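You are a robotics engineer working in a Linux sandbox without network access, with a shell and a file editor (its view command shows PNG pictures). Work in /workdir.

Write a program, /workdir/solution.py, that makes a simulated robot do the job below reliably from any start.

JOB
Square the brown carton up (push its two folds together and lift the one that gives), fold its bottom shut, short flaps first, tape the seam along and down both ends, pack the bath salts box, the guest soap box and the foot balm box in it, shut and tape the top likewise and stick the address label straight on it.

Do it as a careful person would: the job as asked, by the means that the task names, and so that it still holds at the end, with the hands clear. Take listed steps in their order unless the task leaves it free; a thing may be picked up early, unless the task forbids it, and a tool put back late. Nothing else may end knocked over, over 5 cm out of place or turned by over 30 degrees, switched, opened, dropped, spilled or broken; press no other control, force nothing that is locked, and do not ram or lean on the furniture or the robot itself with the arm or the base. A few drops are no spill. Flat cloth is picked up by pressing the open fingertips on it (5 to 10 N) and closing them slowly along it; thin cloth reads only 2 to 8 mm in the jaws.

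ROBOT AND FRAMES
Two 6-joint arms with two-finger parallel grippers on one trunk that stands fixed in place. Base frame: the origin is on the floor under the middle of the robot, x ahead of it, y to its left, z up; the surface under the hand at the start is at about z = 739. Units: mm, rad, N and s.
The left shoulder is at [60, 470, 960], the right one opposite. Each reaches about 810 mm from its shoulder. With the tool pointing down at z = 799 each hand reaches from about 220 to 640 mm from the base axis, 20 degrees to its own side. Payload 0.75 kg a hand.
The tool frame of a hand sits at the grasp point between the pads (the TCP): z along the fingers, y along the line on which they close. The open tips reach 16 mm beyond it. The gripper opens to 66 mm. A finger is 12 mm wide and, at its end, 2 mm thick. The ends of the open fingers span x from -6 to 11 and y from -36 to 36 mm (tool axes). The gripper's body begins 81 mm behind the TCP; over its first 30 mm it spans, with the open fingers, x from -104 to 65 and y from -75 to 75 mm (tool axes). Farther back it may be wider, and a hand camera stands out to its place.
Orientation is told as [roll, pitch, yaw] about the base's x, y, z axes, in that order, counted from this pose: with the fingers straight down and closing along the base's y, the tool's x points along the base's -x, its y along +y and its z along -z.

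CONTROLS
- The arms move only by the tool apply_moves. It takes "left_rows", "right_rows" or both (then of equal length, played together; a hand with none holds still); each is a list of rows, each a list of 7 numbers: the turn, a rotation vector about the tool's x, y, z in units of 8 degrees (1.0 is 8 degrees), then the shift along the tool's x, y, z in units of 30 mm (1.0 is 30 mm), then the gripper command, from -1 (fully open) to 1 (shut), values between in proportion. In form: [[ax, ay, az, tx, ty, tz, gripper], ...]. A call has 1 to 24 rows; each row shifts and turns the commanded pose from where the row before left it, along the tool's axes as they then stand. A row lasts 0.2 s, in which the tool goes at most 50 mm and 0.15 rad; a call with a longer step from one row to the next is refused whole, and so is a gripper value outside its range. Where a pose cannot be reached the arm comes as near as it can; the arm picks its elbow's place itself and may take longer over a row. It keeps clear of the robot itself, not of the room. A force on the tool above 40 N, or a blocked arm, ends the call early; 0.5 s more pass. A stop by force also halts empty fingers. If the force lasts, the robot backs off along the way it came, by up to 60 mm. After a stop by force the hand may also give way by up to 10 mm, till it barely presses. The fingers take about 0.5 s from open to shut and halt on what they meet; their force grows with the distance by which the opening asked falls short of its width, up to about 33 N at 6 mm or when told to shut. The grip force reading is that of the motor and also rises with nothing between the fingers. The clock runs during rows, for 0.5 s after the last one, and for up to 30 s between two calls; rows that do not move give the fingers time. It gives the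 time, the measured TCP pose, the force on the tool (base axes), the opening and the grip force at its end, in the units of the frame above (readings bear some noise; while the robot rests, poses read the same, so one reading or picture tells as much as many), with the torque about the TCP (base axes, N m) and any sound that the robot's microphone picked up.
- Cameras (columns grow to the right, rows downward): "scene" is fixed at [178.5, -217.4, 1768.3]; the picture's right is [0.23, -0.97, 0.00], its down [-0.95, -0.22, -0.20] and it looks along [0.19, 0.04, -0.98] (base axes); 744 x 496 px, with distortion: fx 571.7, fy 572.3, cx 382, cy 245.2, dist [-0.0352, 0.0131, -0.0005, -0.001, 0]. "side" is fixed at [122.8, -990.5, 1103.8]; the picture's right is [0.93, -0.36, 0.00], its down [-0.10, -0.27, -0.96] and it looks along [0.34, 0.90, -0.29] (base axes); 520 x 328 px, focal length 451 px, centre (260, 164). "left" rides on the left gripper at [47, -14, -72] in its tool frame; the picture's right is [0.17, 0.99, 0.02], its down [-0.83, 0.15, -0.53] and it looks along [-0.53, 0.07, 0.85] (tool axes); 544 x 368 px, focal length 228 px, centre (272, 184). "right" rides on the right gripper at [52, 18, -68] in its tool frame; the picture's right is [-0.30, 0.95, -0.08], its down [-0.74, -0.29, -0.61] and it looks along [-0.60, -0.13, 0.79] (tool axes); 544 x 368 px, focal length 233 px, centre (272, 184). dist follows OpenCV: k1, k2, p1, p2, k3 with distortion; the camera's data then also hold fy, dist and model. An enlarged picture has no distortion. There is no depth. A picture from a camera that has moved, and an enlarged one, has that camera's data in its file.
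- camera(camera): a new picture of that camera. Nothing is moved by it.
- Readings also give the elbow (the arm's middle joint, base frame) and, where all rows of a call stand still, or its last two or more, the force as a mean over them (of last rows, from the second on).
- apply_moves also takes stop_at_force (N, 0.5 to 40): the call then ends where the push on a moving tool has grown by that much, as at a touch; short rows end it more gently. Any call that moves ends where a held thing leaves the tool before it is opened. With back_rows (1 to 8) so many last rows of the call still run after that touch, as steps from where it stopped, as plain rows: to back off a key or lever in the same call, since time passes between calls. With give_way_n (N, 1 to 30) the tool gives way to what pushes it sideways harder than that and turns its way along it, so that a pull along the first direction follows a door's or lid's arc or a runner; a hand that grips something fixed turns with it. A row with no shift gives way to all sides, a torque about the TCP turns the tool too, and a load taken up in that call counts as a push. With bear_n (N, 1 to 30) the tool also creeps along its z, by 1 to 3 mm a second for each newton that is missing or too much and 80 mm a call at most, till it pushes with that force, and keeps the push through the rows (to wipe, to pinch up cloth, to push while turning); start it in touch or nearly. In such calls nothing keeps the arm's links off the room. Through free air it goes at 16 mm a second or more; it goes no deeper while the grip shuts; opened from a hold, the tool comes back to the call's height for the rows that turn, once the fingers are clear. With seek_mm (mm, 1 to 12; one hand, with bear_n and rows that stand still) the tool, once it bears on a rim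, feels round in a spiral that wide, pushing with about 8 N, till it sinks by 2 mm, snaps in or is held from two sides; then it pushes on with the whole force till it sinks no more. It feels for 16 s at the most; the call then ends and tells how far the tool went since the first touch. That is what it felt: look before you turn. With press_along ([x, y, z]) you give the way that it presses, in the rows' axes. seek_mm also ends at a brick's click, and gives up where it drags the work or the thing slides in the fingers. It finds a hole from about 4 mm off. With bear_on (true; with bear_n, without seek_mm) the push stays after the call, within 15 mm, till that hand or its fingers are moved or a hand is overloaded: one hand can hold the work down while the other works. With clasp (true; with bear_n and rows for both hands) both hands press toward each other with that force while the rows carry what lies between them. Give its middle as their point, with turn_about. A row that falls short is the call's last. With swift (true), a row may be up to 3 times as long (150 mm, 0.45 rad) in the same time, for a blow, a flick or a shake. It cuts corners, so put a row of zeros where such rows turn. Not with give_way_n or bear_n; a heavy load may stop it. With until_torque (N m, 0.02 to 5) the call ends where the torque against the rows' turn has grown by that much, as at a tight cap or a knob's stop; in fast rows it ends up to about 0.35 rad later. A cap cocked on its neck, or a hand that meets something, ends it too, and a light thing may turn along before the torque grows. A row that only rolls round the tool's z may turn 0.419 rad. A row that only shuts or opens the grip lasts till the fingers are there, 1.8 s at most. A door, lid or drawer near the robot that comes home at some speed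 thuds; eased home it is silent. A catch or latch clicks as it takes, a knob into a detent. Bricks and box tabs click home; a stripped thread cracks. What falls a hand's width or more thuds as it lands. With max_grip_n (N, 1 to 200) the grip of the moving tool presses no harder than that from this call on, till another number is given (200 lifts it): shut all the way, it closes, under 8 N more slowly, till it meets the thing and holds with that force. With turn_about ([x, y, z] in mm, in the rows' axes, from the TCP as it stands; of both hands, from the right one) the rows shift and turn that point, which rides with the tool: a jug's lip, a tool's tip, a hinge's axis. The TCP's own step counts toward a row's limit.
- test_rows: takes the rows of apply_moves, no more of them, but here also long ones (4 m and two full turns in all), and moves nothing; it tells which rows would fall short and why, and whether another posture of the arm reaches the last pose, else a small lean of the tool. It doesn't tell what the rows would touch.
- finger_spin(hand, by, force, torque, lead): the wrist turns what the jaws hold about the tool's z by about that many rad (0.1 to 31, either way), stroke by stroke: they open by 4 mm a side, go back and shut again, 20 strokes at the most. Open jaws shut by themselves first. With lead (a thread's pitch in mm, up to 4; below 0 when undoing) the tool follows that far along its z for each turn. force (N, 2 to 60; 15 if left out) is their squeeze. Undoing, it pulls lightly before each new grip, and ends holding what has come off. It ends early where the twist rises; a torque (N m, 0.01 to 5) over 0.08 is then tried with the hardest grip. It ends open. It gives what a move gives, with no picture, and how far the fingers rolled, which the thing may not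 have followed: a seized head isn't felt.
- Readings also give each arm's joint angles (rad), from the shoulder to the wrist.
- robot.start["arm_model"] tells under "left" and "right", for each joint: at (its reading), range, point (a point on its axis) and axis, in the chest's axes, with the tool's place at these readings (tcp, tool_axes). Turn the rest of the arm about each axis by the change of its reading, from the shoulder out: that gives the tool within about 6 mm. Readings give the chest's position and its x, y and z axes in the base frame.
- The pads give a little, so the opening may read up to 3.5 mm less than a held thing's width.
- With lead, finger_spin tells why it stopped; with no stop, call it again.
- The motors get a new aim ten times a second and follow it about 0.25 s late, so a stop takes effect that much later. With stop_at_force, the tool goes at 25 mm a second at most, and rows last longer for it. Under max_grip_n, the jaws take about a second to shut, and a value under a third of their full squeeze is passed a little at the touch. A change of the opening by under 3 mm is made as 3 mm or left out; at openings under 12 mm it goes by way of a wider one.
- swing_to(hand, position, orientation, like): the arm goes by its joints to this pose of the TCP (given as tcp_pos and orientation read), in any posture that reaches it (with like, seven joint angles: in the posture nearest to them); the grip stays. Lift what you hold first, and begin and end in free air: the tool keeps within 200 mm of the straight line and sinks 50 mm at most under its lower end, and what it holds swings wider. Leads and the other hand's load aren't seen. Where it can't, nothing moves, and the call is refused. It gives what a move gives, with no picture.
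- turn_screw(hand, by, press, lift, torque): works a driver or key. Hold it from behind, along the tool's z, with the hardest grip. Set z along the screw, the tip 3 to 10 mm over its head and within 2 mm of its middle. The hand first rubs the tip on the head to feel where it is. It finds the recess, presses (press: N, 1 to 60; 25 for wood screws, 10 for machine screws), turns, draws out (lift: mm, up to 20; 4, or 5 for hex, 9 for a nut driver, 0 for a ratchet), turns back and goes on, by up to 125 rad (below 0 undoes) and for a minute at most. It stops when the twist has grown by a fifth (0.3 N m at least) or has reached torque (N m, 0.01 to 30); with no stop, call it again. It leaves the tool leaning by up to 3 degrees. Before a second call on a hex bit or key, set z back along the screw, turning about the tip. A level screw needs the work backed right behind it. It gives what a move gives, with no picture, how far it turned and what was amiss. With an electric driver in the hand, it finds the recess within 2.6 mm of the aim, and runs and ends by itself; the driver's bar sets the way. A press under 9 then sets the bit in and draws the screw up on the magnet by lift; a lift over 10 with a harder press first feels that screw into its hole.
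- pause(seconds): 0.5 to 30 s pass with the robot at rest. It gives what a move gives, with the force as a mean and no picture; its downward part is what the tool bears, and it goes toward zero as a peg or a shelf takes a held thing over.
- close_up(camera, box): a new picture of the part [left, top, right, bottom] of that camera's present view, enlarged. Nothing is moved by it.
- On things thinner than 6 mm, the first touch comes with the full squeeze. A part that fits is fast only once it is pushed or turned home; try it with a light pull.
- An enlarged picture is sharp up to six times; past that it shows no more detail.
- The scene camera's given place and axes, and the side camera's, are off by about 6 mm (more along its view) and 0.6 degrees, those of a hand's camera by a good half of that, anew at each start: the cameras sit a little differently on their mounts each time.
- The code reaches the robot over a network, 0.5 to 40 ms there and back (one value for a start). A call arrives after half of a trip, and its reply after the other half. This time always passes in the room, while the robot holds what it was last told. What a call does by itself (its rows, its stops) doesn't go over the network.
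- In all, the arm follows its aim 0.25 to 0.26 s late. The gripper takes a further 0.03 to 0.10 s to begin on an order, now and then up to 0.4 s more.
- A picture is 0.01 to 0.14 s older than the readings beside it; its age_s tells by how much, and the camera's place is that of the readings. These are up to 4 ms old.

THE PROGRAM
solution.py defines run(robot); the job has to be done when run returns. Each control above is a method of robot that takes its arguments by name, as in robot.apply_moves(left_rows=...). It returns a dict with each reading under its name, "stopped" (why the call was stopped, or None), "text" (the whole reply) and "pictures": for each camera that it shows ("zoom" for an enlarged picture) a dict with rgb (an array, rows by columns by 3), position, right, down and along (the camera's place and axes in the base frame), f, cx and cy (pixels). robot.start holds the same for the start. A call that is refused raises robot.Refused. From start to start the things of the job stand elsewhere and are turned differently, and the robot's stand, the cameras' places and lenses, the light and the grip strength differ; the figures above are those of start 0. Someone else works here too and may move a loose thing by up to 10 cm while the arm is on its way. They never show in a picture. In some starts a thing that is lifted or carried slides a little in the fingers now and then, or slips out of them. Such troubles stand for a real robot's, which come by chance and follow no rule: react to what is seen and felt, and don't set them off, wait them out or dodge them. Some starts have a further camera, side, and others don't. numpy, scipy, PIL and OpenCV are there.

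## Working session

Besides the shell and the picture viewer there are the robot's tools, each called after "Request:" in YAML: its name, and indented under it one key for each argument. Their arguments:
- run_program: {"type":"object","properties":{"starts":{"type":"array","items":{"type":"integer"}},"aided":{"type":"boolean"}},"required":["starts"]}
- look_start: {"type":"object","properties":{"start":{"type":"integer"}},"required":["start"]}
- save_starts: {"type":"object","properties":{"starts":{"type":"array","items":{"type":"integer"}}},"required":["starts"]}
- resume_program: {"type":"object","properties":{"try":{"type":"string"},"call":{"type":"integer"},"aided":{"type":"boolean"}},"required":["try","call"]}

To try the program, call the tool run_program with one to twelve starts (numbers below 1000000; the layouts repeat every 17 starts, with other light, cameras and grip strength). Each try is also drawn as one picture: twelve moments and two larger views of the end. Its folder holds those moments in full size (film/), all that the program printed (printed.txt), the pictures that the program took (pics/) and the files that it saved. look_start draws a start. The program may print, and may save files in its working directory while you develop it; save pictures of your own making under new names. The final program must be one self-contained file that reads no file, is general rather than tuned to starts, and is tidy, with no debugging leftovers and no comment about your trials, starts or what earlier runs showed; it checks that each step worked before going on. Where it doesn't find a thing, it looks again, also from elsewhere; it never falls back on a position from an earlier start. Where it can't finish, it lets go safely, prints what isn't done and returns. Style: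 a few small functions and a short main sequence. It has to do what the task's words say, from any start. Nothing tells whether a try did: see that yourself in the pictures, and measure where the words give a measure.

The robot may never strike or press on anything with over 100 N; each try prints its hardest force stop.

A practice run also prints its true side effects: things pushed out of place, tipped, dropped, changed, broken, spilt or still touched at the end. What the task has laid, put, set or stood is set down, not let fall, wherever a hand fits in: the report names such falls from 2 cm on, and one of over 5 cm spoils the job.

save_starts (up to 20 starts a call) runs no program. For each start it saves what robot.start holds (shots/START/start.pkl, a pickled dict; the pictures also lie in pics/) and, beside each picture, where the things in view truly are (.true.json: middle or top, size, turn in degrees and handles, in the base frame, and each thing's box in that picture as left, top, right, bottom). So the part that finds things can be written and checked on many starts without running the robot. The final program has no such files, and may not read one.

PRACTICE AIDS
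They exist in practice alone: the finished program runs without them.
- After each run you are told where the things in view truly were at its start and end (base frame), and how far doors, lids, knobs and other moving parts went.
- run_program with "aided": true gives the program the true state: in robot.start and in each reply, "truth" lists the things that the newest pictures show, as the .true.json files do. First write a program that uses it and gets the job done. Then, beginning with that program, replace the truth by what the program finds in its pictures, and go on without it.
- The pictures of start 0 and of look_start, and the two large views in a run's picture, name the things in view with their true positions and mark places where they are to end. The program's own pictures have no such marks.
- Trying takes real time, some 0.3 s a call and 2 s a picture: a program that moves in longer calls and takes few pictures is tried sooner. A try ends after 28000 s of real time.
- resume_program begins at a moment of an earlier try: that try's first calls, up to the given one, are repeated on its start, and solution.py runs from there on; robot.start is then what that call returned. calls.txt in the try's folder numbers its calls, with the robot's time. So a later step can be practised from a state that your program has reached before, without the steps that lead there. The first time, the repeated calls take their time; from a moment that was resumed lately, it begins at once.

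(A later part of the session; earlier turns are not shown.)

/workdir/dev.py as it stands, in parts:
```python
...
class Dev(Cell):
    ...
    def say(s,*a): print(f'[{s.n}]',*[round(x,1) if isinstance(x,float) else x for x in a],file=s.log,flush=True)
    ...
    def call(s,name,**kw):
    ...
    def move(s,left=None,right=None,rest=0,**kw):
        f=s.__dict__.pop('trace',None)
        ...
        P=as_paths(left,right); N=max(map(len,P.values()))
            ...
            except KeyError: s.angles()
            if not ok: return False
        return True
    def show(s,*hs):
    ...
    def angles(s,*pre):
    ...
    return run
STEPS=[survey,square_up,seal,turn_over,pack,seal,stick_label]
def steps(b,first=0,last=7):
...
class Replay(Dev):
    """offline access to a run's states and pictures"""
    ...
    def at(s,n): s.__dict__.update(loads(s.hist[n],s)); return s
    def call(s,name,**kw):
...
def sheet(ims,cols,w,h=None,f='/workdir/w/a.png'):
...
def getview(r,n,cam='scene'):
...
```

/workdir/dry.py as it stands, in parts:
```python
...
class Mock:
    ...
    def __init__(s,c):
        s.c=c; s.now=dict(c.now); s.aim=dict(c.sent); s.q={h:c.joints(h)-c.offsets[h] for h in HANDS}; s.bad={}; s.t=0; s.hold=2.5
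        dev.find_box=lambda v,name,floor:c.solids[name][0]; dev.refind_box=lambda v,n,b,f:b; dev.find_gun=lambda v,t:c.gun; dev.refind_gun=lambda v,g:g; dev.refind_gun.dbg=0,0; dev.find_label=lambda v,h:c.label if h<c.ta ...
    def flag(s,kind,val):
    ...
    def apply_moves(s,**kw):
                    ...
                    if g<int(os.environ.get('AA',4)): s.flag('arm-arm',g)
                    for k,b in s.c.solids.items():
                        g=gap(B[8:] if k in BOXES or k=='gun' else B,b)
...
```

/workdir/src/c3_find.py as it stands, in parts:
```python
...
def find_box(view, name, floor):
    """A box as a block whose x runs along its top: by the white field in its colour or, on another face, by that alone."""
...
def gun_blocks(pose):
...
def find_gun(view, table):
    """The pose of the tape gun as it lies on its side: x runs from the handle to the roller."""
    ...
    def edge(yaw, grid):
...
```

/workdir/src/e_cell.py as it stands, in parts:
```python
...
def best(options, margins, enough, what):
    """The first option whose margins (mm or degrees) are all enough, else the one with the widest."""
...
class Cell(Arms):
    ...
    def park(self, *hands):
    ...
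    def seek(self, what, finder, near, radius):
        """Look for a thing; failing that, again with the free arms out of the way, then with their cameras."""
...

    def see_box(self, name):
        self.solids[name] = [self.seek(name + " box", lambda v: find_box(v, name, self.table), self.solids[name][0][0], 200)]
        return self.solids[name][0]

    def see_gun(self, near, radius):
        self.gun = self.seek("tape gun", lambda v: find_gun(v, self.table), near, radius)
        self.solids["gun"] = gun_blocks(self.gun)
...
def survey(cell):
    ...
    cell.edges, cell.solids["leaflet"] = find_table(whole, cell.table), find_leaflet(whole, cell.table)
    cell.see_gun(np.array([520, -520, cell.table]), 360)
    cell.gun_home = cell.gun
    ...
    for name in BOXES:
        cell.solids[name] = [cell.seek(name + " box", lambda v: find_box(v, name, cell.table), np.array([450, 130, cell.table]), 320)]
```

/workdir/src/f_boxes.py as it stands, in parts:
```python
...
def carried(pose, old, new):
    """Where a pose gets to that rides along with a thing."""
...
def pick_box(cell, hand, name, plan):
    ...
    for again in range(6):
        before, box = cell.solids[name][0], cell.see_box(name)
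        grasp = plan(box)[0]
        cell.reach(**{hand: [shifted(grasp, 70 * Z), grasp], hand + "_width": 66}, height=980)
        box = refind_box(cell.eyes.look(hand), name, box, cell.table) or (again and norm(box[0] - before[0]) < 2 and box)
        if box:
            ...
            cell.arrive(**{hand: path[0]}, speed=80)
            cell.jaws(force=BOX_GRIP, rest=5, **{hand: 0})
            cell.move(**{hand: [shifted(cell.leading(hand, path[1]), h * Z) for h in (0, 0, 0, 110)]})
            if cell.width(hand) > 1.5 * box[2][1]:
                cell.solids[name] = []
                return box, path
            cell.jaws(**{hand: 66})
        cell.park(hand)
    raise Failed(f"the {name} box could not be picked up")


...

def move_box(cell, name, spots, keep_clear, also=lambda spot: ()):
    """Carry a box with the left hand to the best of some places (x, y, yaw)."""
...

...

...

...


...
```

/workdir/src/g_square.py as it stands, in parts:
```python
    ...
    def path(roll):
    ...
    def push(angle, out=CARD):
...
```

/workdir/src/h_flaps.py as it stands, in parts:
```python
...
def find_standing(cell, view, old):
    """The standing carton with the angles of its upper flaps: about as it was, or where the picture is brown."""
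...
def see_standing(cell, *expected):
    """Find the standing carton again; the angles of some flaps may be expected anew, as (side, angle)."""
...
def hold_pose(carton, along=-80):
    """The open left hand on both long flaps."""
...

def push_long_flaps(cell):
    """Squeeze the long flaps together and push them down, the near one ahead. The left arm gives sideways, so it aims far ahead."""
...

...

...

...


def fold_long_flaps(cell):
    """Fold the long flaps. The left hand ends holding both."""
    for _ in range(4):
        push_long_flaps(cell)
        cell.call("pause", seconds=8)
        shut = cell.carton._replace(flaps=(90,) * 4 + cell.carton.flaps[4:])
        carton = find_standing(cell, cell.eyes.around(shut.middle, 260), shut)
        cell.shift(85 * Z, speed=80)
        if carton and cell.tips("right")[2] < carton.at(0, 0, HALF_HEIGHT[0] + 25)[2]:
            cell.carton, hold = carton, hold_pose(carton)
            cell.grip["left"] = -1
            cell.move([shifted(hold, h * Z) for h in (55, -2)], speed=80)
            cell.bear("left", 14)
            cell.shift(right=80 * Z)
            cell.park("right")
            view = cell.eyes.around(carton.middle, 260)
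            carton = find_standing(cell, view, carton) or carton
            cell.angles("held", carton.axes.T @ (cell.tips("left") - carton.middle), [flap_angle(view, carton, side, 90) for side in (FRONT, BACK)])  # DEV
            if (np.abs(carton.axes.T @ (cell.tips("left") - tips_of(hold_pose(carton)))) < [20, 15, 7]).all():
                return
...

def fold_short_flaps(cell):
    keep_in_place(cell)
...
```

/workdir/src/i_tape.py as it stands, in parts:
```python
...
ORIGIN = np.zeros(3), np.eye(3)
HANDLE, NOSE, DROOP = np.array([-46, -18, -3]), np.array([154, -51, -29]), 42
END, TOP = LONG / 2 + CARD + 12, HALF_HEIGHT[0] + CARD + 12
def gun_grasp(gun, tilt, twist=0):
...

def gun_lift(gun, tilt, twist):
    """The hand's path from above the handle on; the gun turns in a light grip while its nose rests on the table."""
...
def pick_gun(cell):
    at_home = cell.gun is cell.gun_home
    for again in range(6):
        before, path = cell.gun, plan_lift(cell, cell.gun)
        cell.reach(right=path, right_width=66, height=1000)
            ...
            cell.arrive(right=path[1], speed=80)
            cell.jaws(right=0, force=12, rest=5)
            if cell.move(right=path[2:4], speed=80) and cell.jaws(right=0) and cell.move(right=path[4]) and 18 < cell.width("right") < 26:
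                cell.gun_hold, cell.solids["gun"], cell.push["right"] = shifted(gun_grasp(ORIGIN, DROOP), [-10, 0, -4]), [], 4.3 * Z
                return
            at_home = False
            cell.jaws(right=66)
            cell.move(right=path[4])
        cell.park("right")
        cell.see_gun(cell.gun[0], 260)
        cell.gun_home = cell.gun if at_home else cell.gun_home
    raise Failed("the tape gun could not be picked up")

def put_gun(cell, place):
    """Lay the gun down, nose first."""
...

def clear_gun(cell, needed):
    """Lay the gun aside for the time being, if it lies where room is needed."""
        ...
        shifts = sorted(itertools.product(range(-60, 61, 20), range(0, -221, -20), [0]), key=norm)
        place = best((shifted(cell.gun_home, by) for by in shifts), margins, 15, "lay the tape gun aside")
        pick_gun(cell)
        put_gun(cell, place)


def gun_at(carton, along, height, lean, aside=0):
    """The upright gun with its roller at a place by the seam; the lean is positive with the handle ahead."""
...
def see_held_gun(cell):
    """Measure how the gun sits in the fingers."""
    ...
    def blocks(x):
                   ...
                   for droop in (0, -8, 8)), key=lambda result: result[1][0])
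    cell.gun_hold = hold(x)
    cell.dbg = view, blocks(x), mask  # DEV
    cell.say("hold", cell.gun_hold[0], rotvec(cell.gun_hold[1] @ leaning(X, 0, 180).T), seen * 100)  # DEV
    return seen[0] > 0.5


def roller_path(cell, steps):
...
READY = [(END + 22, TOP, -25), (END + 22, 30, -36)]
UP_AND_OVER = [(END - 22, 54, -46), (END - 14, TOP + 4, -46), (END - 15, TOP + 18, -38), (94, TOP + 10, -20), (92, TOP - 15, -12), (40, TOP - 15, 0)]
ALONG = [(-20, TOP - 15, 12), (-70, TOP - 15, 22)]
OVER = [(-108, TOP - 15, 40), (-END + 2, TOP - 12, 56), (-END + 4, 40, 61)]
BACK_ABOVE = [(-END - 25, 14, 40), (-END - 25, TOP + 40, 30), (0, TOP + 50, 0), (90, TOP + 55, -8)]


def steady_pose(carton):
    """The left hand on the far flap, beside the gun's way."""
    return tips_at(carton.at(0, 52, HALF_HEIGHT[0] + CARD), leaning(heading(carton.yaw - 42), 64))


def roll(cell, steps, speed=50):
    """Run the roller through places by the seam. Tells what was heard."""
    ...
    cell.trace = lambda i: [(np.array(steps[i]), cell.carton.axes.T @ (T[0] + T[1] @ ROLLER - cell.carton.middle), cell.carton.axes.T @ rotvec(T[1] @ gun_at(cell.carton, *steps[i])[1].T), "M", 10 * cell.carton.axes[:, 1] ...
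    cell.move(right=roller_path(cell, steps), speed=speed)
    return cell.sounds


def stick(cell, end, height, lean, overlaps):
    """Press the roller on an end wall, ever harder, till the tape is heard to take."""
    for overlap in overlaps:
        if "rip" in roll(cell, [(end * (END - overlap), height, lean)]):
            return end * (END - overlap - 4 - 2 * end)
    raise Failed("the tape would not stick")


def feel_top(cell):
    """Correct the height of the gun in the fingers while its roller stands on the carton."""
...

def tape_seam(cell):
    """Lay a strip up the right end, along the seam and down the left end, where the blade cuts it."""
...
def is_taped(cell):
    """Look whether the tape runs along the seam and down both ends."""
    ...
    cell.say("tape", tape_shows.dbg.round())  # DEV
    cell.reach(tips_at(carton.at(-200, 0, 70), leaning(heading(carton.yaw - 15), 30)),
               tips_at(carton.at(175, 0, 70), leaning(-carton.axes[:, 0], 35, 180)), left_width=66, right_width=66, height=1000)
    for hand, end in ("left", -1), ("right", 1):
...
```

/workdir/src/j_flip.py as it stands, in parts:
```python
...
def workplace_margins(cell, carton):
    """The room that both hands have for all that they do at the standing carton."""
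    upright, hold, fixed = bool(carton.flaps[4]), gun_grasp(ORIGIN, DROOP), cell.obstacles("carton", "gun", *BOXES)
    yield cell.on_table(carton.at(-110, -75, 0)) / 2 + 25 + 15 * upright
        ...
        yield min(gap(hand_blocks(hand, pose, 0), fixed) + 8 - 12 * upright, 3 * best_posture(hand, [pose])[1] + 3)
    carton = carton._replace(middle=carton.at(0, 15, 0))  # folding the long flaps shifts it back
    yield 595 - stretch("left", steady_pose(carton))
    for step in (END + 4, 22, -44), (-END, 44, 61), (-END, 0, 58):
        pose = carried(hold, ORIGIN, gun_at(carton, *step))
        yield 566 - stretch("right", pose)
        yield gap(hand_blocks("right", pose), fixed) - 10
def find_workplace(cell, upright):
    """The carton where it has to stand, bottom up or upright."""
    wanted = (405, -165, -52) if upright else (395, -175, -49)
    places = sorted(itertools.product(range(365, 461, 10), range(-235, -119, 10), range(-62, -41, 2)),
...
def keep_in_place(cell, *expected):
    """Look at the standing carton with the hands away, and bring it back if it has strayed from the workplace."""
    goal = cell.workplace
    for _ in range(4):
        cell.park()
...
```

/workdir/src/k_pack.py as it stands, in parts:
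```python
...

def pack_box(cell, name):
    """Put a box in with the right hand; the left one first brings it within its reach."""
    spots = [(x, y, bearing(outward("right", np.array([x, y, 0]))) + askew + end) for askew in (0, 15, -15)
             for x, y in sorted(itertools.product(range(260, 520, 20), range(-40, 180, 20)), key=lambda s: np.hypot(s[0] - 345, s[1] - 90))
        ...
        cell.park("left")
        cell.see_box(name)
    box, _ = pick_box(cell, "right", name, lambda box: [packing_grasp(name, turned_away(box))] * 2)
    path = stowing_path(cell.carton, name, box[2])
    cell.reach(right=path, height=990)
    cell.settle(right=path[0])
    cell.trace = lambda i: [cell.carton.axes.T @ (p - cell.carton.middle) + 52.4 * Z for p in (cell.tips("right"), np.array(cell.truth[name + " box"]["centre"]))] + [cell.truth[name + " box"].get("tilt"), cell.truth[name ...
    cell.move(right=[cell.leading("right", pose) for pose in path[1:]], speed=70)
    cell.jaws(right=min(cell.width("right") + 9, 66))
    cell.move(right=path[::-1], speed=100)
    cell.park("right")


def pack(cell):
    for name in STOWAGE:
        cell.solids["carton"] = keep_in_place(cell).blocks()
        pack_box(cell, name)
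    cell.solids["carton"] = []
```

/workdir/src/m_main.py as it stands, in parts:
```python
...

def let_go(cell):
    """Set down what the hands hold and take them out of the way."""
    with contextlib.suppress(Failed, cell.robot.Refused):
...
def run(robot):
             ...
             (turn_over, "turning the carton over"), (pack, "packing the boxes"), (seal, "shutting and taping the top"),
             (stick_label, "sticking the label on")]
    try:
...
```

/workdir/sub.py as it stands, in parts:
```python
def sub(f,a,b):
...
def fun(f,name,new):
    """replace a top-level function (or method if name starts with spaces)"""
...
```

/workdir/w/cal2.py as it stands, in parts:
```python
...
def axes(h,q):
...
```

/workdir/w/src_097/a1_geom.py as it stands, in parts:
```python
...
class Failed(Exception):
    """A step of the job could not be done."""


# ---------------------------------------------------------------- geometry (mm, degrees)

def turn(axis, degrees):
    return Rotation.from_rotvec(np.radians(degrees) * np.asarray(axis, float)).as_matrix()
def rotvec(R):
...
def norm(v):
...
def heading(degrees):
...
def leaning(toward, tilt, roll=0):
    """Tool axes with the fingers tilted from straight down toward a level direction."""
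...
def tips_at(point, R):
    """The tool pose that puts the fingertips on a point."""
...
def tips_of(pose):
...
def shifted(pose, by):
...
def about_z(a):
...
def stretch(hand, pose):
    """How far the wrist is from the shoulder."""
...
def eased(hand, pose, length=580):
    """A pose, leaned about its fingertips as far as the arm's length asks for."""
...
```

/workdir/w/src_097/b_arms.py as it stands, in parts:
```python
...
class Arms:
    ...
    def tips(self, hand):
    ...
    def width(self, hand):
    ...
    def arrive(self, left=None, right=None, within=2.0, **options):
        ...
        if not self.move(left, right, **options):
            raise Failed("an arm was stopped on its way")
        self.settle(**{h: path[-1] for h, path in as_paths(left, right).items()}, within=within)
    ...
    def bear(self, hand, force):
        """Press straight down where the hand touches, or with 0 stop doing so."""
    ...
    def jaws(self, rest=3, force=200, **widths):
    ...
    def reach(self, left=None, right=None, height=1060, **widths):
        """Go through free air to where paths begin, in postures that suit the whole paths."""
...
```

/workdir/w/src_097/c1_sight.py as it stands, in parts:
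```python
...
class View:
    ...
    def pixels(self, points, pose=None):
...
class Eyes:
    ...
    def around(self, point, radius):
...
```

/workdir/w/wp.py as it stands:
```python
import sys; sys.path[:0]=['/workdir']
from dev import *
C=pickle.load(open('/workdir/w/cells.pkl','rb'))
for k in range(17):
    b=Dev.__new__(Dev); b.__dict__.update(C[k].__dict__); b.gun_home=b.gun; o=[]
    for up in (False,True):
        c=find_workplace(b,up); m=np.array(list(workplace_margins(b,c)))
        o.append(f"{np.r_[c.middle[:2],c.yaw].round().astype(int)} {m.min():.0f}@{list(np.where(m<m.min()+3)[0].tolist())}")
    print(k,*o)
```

```bash
cd /workdir && export OMP_NUM_THREADS=1 && cat > w/p1.py <<'E'
import sys; sys.path[:0]=['/workdir']
from dev import *
import re
ims=[]
for d in sys.argv[1:]:
    r=Replay(d); L=open(r.d+'/log.txt').read(); a=int(re.search(r'\[(\d+)\] == done 3',L)[1])
    ns=[int(m) for m in re.findall(r'\[(\d+)\] seen',L) if int(m)>a][:4]
    for k,n in enumerate(ns):
        r.at(n); c=r.carton; T=dict(r.truth); v=getview(r,n); u=v.pixels(c.middle).astype(int)
        if k: ims.append(((v.rgb*1.15).clip(0,1)*255).astype(np.uint8)[max(0,u[1]-190):u[1]+170,u[0]-170:u[0]+190,::-1])
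        o=[]
        for name in STOWAGE:
            b=find_box(v,name,r.table+STOWAGE[name][2]); o.append(None if b is None else (c.axes.T@(b[0]-c.middle))[:2].round())
        print(d,n,*o)
sheet(ims,5,270,270)
E
python3 w/p1.py 103_start20 103_start24 103_start26
```

```text
103_start20 271 None [-320.  221.] None
103_start20 309 [-17.  12.] [-319.  222.] None
103_start20 343 [-18.  12.] [52. 27.] None
103_start20 379 None [52. 28.] [-8. 28.]
103_start24 279 None [-315.   64.] None
103_start24 309 [-16.   8.] [-315.   64.] None
103_start24 343 [-16.   8.] [46. 27.] None
103_start24 374 None [46. 27.] [-10.  24.]
103_start26 339 None None None
103_start26 373 [-19.  11.] None None
103_start26 410 [-19.  11.] [44. 27.] None
103_start26 445 None [44. 27.] [-12.  24.]
```

View /workdir/w/a.png

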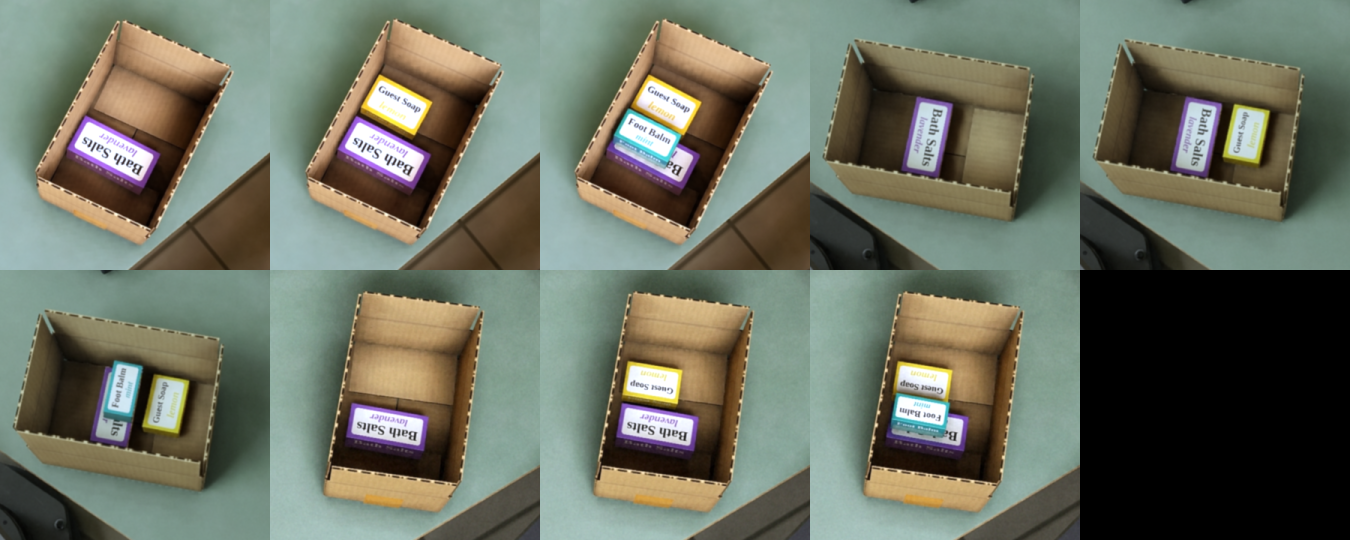

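```bash
cd /workdir && export OMP_NUM_THREADS=1 && cp -r src w/src_103
python3 - <<'E'
from sub import *
sub('a1_geom','''    """A step of the job could not be done."""
''','''    """A step of the job could not be done."""


class Mishap(Failed):
    """A step went wrong, but may be begun anew."""
''')
sub('b_arms','''                return False
        self.aim.update({h: w[-1]''','''                if (lost := re.search(r"(left|right) hand.{0,20} left the tool", reply["text"])) and self.grip[lost[1]] == 1:
                    raise Mishap("a thing slipped out of the fingers")
                return False
        self.aim.update({h: w[-1]''')
s=open('src/b_arms.py').read().replace('raise Failed("an arm was stopped on its way")','raise Mishap("an arm was stopped on its way")'); open('src/b_arms.py','w').write(s)
fun('e_cell','    see_box','''
    def see_box(self, name):
        near, radius = (self.solids[name][0][0], 200) if self.solids.get(name) else (np.array([450, 110, self.table]), 340)
        self.solids[name] = [self.seek(name + " box", lambda v: find_box(v, name, self.table), near, radius)]
        return self.solids[name][0]
''')
fun('e_cell','    see_gun','''
    def see_gun(self):
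        near, radius = (self.gun[0], 260) if self.solids.get("gun") else (np.array([520, -520, self.table]), 360)
        self.gun = self.seek("tape gun", lambda v: find_gun(v, self.table), near, radius)
        self.solids["gun"] = gun_blocks(self.gun)

    def holds(self, hand):
        return self.grip[hand] == 1 and self.width(hand) > 1

    def holds_gun(self):
        return self.holds("right") and self.solids.get("gun") == []
''')
sub('e_cell','cell.see_gun(np.array([520, -520, cell.table]), 360)','cell.see_gun()')
sub('e_cell','''        cell.solids[name] = [cell.seek(name + " box", lambda v: find_box(v, name, cell.table), np.array([450, 130, cell.table]), 320)]
''','''        cell.see_box(name)


def let_go(cell):
    """Set down what the hands hold and take them out of the way."""
    cell.bear("left", 0)
    if cell.holds_gun():
        put_gun(cell, cell.gun)
    cell.push["right"] = 0 * Z
    for hand in filter(cell.holds, HANDS):
        cell.shift(**{hand: (cell.table + 10 - cell.tips(hand)[2]) * Z}, stop_at_force=12)
    cell.jaws(left=66, right=66)
    cell.shift(70 * Z, 70 * Z)
    cell.park()


def persistent(step):
    """Makes a step, which has to begin with a look at its things, start anew after a mishap."""
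    def repeated(cell, *arguments):
        for _ in range(4):
            try:
                return step(cell, *arguments)
            except Mishap:
                cell.say("MISHAP", step.__name__, traceback.format_exc().split("\\n")[-2], re.findall(r", in (\\w+)", traceback.format_exc())[1:])  # DEV
                let_go(cell)
        return step(cell, *arguments)

    return repeated
''')
fun('m_main','let_go','')
sub('m_main','''        let_go(cell)
''','''        with contextlib.suppress(Failed, robot.Refused):
            let_go(cell)
''')
fun('m_main','seal','''
@persistent
def shut_and_tape(cell):
    fold_long_flaps(cell)
    tape_seam(cell)
    if not is_taped(cell):
        raise Mishap("the tape does not cover the seam and both ends")


def seal(cell):
    """Fold the upper flaps shut, the short ones first, and tape the seam."""
    fold_short_flaps(cell)
    shut_and_tape(cell)
''')
sub('m_main','''(stick_label, "sticking the label on")]''','''(stick_label, "sticking the label on"), (return_gun, "putting the tape gun back")]''')
fun('h_flaps','fold_long_flaps','''
def fold_long_flaps(cell):
    """Fold the long flaps. The left hand ends holding both."""
    keep_in_place(cell, *((side, min(cell.carton.flaps[side], 55)) for side in (FRONT, BACK)))
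    cell.carton = cell.carton._replace(flaps=(90,) * 4 + cell.carton.flaps[4:])
    push_long_flaps(cell)
    cell.call("pause", seconds=8)
    hold = hold_pose(find_standing(cell, cell.eyes.around(cell.carton.middle, 260), cell.carton) or after_folding(cell.carton))
    cell.shift(85 * Z, speed=80)
    cell.grip["left"] = -1
    cell.move([shifted(hold, h * Z) for h in (55, -2)], speed=80)
    cell.bear("left", 14)
    cell.shift(right=80 * Z)
    cell.park("right")
    off = see_standing(cell).axes.T @ (cell.tips("left") - tips_of(hold_pose(cell.carton)))
    cell.angles("held", off)  # DEV
    if (np.abs(off) > [20, 15, 7]).any():
        raise Mishap("the long flaps would not shut")
''')
sub('h_flaps','def fold_short_flaps','@persistent\ndef fold_short_flaps')
sub('h_flaps','def push_long_flaps','''def after_folding(carton):
    """Where the carton gets to as its long flaps are pushed down."""
    shift, swivel = ([-4, 0, 0], 3.5) if carton.flaps[4] else ([6, 2, 0], 7)
    return carton._replace(middle=carton.middle + shift, axes=about_z(carton.yaw + swivel))


def push_long_flaps''')
sub('j_flip','''    carton = carton._replace(middle=carton.at(0, 15, 0))  # folding the long flaps shifts it back
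''','''    carton = after_folding(carton)
''')
sub('j_flip','upright, hold, fixed = bool(carton.flaps[4]), gun_grasp(ORIGIN, DROOP), cell','upright, fixed = bool(carton.flaps[4]), cell')
sub('j_flip','''    for step in (END + 4, 22, -44), (-END, 44, 61), (-END, 0, 58):
        pose = carried(hold, ORIGIN, gun_at(carton, *step))
        yield 566 -''','''    for step in (END + 4, 22, -44), UP_AND_OVER[1], OVER[-1], (-END, 0, 58):
        pose = carried(USUAL_HOLD, ORIGIN, gun_at(carton, *step))
        yield 570 -''')
sub('j_flip','''    goal = cell.workplace
''','''    goal = after_folding(cell.workplace) if cell.carton.flaps[FRONT] else cell.workplace
''')
sub('j_flip','(395, -175, -49)','(400, -175, -54)')
sub('j_flip','(405, -165, -52)','(405, -165, -51)')
sub('f_boxes','def move_box','@persistent\ndef move_box')
sub('f_boxes','''        before, box = cell.solids[name][0], cell.see_box(name)
''','''        before, box = cell.solids[name], cell.see_box(name)
''')
sub('f_boxes','norm(box[0] - before[0]) < 2','norm(box[0] - before[0][0]) < 2')
sub('f_boxes','''            cell.jaws(force=BOX_GRIP, rest=5, **{hand: 0})
''','''            cell.jaws(force=BOX_GRIP, rest=5, **{hand: 0})
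            cell.solids[name] = []
''')
sub('f_boxes','''                cell.solids[name] = []
                return box, path
''','''                return box, path
            cell.solids[name] = [box]
''')
# packing
sub('k_pack','''def pack_box(cell, name):
    """Put a box in with the right hand; the left one first brings it within its reach."""
''','''def is_packed(cell, name):
    cell.solids["carton"] = keep_in_place(cell).blocks()
    return (np.abs(cell.carton.axes.T @ (cell.see_box(name)[0] - cell.carton.middle))[:2] < [LONG / 2, WIDE / 2]).all()


@persistent
def pack_box(cell, name):
    """Put a box in with the right hand; the left one first brings it within its reach."""
    if is_packed(cell, name):
        return
''')
sub('k_pack','''    cell.park("right")
''','''    if not is_packed(cell, name):
        raise Mishap(f"the {name} box is not in the carton")
''')
sub('k_pack','''        cell.solids["carton"] = keep_in_place(cell).blocks()
        pack_box(cell, name)
''','''        pack_box(cell, name)
        cell.solids[name] = []
''')
# taping
sub('i_tape','''def gun_lift''','''USUAL_HOLD = shifted(gun_grasp(ORIGIN, DROOP + 7), [-9, 0, -7])  # it sags a little once it hangs free


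def gun_lift''')
sub('i_tape','shifted(gun_grasp(ORIGIN, DROOP), [-10, 0, -4])','USUAL_HOLD')
sub('i_tape','''    at_home = cell.gun is cell.gun_home
    for again in range(6):
''','''    at_home = cell.gun is cell.gun_home and bool(cell.solids["gun"])
    for again in range(6):
        if again or not cell.solids["gun"]:
            cell.park("right")
            cell.see_gun()
            cell.gun_home = cell.gun if at_home else cell.gun_home
''')
sub('i_tape','''        cell.park("right")
        cell.see_gun(cell.gun[0], 260)
        cell.gun_home = cell.gun if at_home else cell.gun_home
    raise''','''    raise''')
sub('i_tape','''            cell.jaws(right=0, force=12, rest=5)
''','''            cell.jaws(right=0, force=12, rest=5)
            cell.gun_hold, cell.solids["gun"], at_home = USUAL_HOLD, [], False
''')
sub('i_tape','''cell.gun_hold, cell.solids["gun"], cell.push["right"] = USUAL_HOLD, [], 4.3 * Z''','''cell.push["right"] = 4.3 * Z''')
sub('i_tape','''            at_home = False
            cell.jaws(right=66)''','''            cell.jaws(right=66)''')
sub('i_tape','def clear_gun','''@persistent
def move_gun(cell, place):
    pick_gun(cell)
    put_gun(cell, place)
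    cell.park()


def return_gun(cell):
    """See to it that the gun lies where it was found."""
    for _ in range(4):
        cell.see_gun()
        cell.say("gun lies", cell.gun_home[1].T @ (cell.gun[0] - cell.gun_home[0]), rotvec(cell.gun[1] @ cell.gun_home[1].T)[2])  # DEV
        if norm(cell.gun[0] - cell.gun_home[0]) < 32 and norm(rotvec(cell.gun[1] @ cell.gun_home[1].T)) < 18:
            return
        move_gun(cell, cell.gun_home)
    raise Failed("the tape gun does not lie in its place")


def clear_gun''')
sub('i_tape','''        place = best((shifted(cell.gun_home, by) for by in shifts), margins, 15, "lay the tape gun aside")
        pick_gun(cell)
        put_gun(cell, place)
''','''        move_gun(cell, best((shifted(cell.gun_home, by) for by in shifts), margins, 15, "lay the tape gun aside"))
''')
sub('i_tape','''    cell.gun_hold = hold(x)
''','''    cell.gun_hold = hold(x) if seen[0] > 0.4 else before
''')
sub('i_tape','''    return seen[0] > 0.5
''','')
s=open('src/i_tape.py').read()
a=s.index('UP_AND_OVER = '); b=s.index('\n\n\ndef steady_pose')
s=s[:a]+'''UP_AND_OVER = [(END - 22, 54, -46), (END - 14, TOP + 4, -46), (END - 15, TOP + 18, -38), (94, TOP + 10, -20),
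               (92, TOP - 15, -12, -7), (40, TOP - 15, 0, -8)]
ALONG = [(-20, TOP - 15, 12, -8), (-70, TOP - 15, 22, -6)]
OVER = [(-108, TOP - 15, 40, -3), (-END - 4, TOP - 8, 54), (-END - 12, TOP - 8, 56), (-END - 4, 40, 61)]'''+s[b:]
open('src/i_tape.py','w').write(s)
sub('i_tape','''    cell.move(right=roller_path(cell, steps), speed=speed)
''','''    if not cell.move(right=roller_path(cell, steps), speed=speed):
        raise Mishap("the tape gun was stopped on its way")
''')
fun('i_tape','stick','''
def stick(cell, end, height, lean, overlaps):
    """Press the roller on an end wall, ever harder, till the tape is heard to take. Gives how far in to aim along that wall."""
    for overlap in overlaps:
        if "rip" in roll(cell, [(end * (END - overlap), height, lean)]):
            break
    return end * (END - overlap - 4 - 2 * end)
''')
fun('i_tape','feel_top','''
def roller_place(cell):
    gun = carried(ORIGIN, cell.gun_hold, cell.pose("right"))
    return cell.carton.axes.T @ (gun[0] + gun[1] @ ROLLER - cell.carton.middle)


def feel_top(cell):
    """Correct the height of the gun in the fingers while its roller stands on the carton."""
    cell.say("felt", roller_place(cell) - TOP * Z)  # DEV
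    cell.gun_hold = shifted(cell.gun_hold, (roller_place(cell)[2] - TOP) * carried(ORIGIN, cell.gun_hold, cell.pose("right"))[1][2])


def lift_left_hand(cell):
    if cell.push["left"].any():
        cell.bear("left", 0)
        cell.grip["left"] = 1
        cell.move([shifted(cell.aim["left"], 40 * Z), shifted(steady_pose(cell.carton), 40 * Z + 130 * heading(cell.carton.yaw + 135))])
''')
fun('i_tape','tape_seam','''
def lay_strip(cell):
    """Lay a strip up the right end, along the seam and down the left end, where the blade cuts it."""
    roll(cell, [(END + 4, 22, -43)])
    along = stick(cell, 1, 24, -44, (22, 26, 30))
    roll(cell, [(along, 24, -44), (along, 46, -44)] + UP_AND_OVER)
    lift_left_hand(cell)
    feel_top(cell)
    roll(cell, ALONG)
    steady = steady_pose(cell.carton)
    steady = shifted(steady, max(0, stretch("left", steady) - 588) * (cell.carton.axes @ [-1, 0.3, 0]))
    cell.move([shifted(steady, h * Z) for h in (30, -2)], speed=100)
    cell.bear("left", 11)
    roll(cell, OVER)
    if roller_place(cell)[2] > 45:  # it still hangs on the edge
        roll(cell, [(-END - 24, TOP, 52), (-END - 16, 40, 58), OVER[-1]])
    along = stick(cell, -1, 44, 61, (30, 34, 38))
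    roll(cell, [(along, 44, 61), (along, 10, 58), (along, 14, 55)])
    for lean in 46, 40, 34:
        if "snap" in roll(cell, [(along, 14, lean)]):
            break


def tape_seam(cell):
    """Fetch the gun, tape the seam that the left hand holds shut, and lay the gun down again."""
    pick_gun(cell)
    cell.reach(right=roller_path(cell, READY + UP_AND_OVER + ALONG + OVER), height=1080)
    see_held_gun(cell)
    with contextlib.suppress(Mishap):
        lay_strip(cell)
    along, _, height = np.clip(roller_place(cell) * [1.35, 1, 1], -150, 150)
    roll(cell, [(along, height + 6, -along / 4.5), (along, TOP + 40, -along / 5)])
    lift_left_hand(cell)
    cell.park("left")
    roll(cell, [(x, TOP + 50, -x / 10) for x in (max(along, 0), 90)], 150)
    if not cell.holds_gun():
        raise Mishap("the tape gun slipped out of the fingers")
    put_gun(cell, cell.gun_home if cell.carton.flaps[4] else cell.gun)
''')
sub('i_tape','''    cell.reach(tips_at(carton.at(-200, 0, 70), leaning(heading(carton.yaw - 15), 30)),
               tips_at(carton.at(175, 0, 70), leaning(-carton.axes[:, 0], 35, 180)), left_width''','''    cell.reach(eased("left", tips_at(carton.at(-200, 0, 70), leaning(heading(carton.yaw - 15), 30))),
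               eased("right", tips_at(carton.at(175, 0, 70), leaning(-carton.axes[:, 0], 35, 180))), left_width''')
sub('/workdir/dev.py','seal,stick_label]','seal,stick_label,return_gun]')
sub('/workdir/dev.py','last=7','last=8')
sub('/workdir/dry.py','dev.find_box=lambda v,name,floor:c.solids[name][0];','dev.find_box=lambda v,name,floor:(c.solids[name] or [c.carton])[0];')
sub('/workdir/dry.py',"for k,b in s.c.solids.items():","for k,b in [(k,b) for k,b in s.c.solids.items() if b and len(b[0])==3]:")
E
python3 w/wp.py; cp w/whole.py solution.py; python3 dry.py 2>&1 | cut -c1-260
```

```text
0 [ 395 -175  -54] 16@[9] [ 405 -165  -52] 14@[4, 6]
1 [ 395 -175  -54] 18@[9] [ 405 -165  -52] 12@[4, 6]
2 [ 395 -175  -54] 18@[9] [ 405 -165  -52] 12@[4, 6]
3 [ 395 -175  -54] 15@[3, 9] [ 405 -165  -52] 14@[4, 6]
4 [ 395 -175  -54] 15@[3, 9] [ 395 -165  -54] 14@[4, 6, 10, 13]
5 [ 405 -175  -56] 12@[0, 3] [ 405 -165  -52] 13@[4, 6]
6 [ 405 -185  -56] 6@[0] [ 405 -165  -52] 16@[4, 6]
7 [ 395 -175  -54] 18@[9] [ 415 -165  -52] 18@[5, 7, 16]
8 [ 415 -185  -56] 5@[0, 6, 9] [ 405 -165  -52] 14@[0, 4, 6]
9 [ 395 -175  -54] 15@[3, 9] [ 405 -165  -52] 14@[4, 6, 10]
10 [ 395 -175  -54] 19@[9] [ 415 -165  -52] 17@[5, 7, 16]
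11 [ 395 -175  -54] 19@[9] [ 405 -175  -56] 13@[8, 10, 13]
12 [ 405 -175  -56] 15@[0, 3] [ 415 -165  -52] 17@[5, 7, 16]
13 [ 395 -175  -54] 18@[9] [ 405 -165  -52] 12@[4, 6]
14 [ 395 -175  -54] 18@[9] [ 415 -165  -52] 18@[5, 7, 16]
15 [ 385 -185  -58] 17@[6, 8, 11] [ 375 -195  -58] 13@[4, 6, 8]
16 [ 395 -175  -54] 15@[3, 9] [ 405 -165  -52] 14@[4, 6]
0: t=861 calls=530 left trunk 13 pick_box:40<move_box:79 
1: t=789 calls=472  
2: t=814 calls=500  
3: t=745 calls=456 left trunk 14 pick_box:37<move_box:79; left trunk 14 pick_box:38<move_box:79; left trunk 13 pick_box:40<move_box:79 
4: t=776 calls=472  
5: t=757 calls=471  
6: t=789 calls=472 right carton 3 pick_box:40<pack_box:54 
7: t=797 calls=473 left trunk 9 pick_box:37<move_box:79; left trunk 9 pick_box:38<move_box:79; left trunk 8 pick_box:40<move_box:79 
8: t=748 calls=460  
9: t=765 calls=466  
10: t=767 calls=476 left j2 -0 pick_box:40<move_box:79 
11: t=816 calls=489  
12: t=746 calls=463  
13: t=771 calls=471 right carton -3 pick_box:36<pack_box:54; right carton -2 pick_box:37<pack_box:54; right carton -1 pick_box:38<pack_box:54; right carton -2 pick_box:40<pack_box:54 
14: t=852 calls=521 right leaflet -3 shove:100<slide_flat:120 
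15: t=386 calls=239  FAILED a place is out of reach reach:142<pack_box:56<repeated:130 right[3] [ 43.  26. 117.  -6.  12.  18.] 364
16: t=772 calls=475  
```

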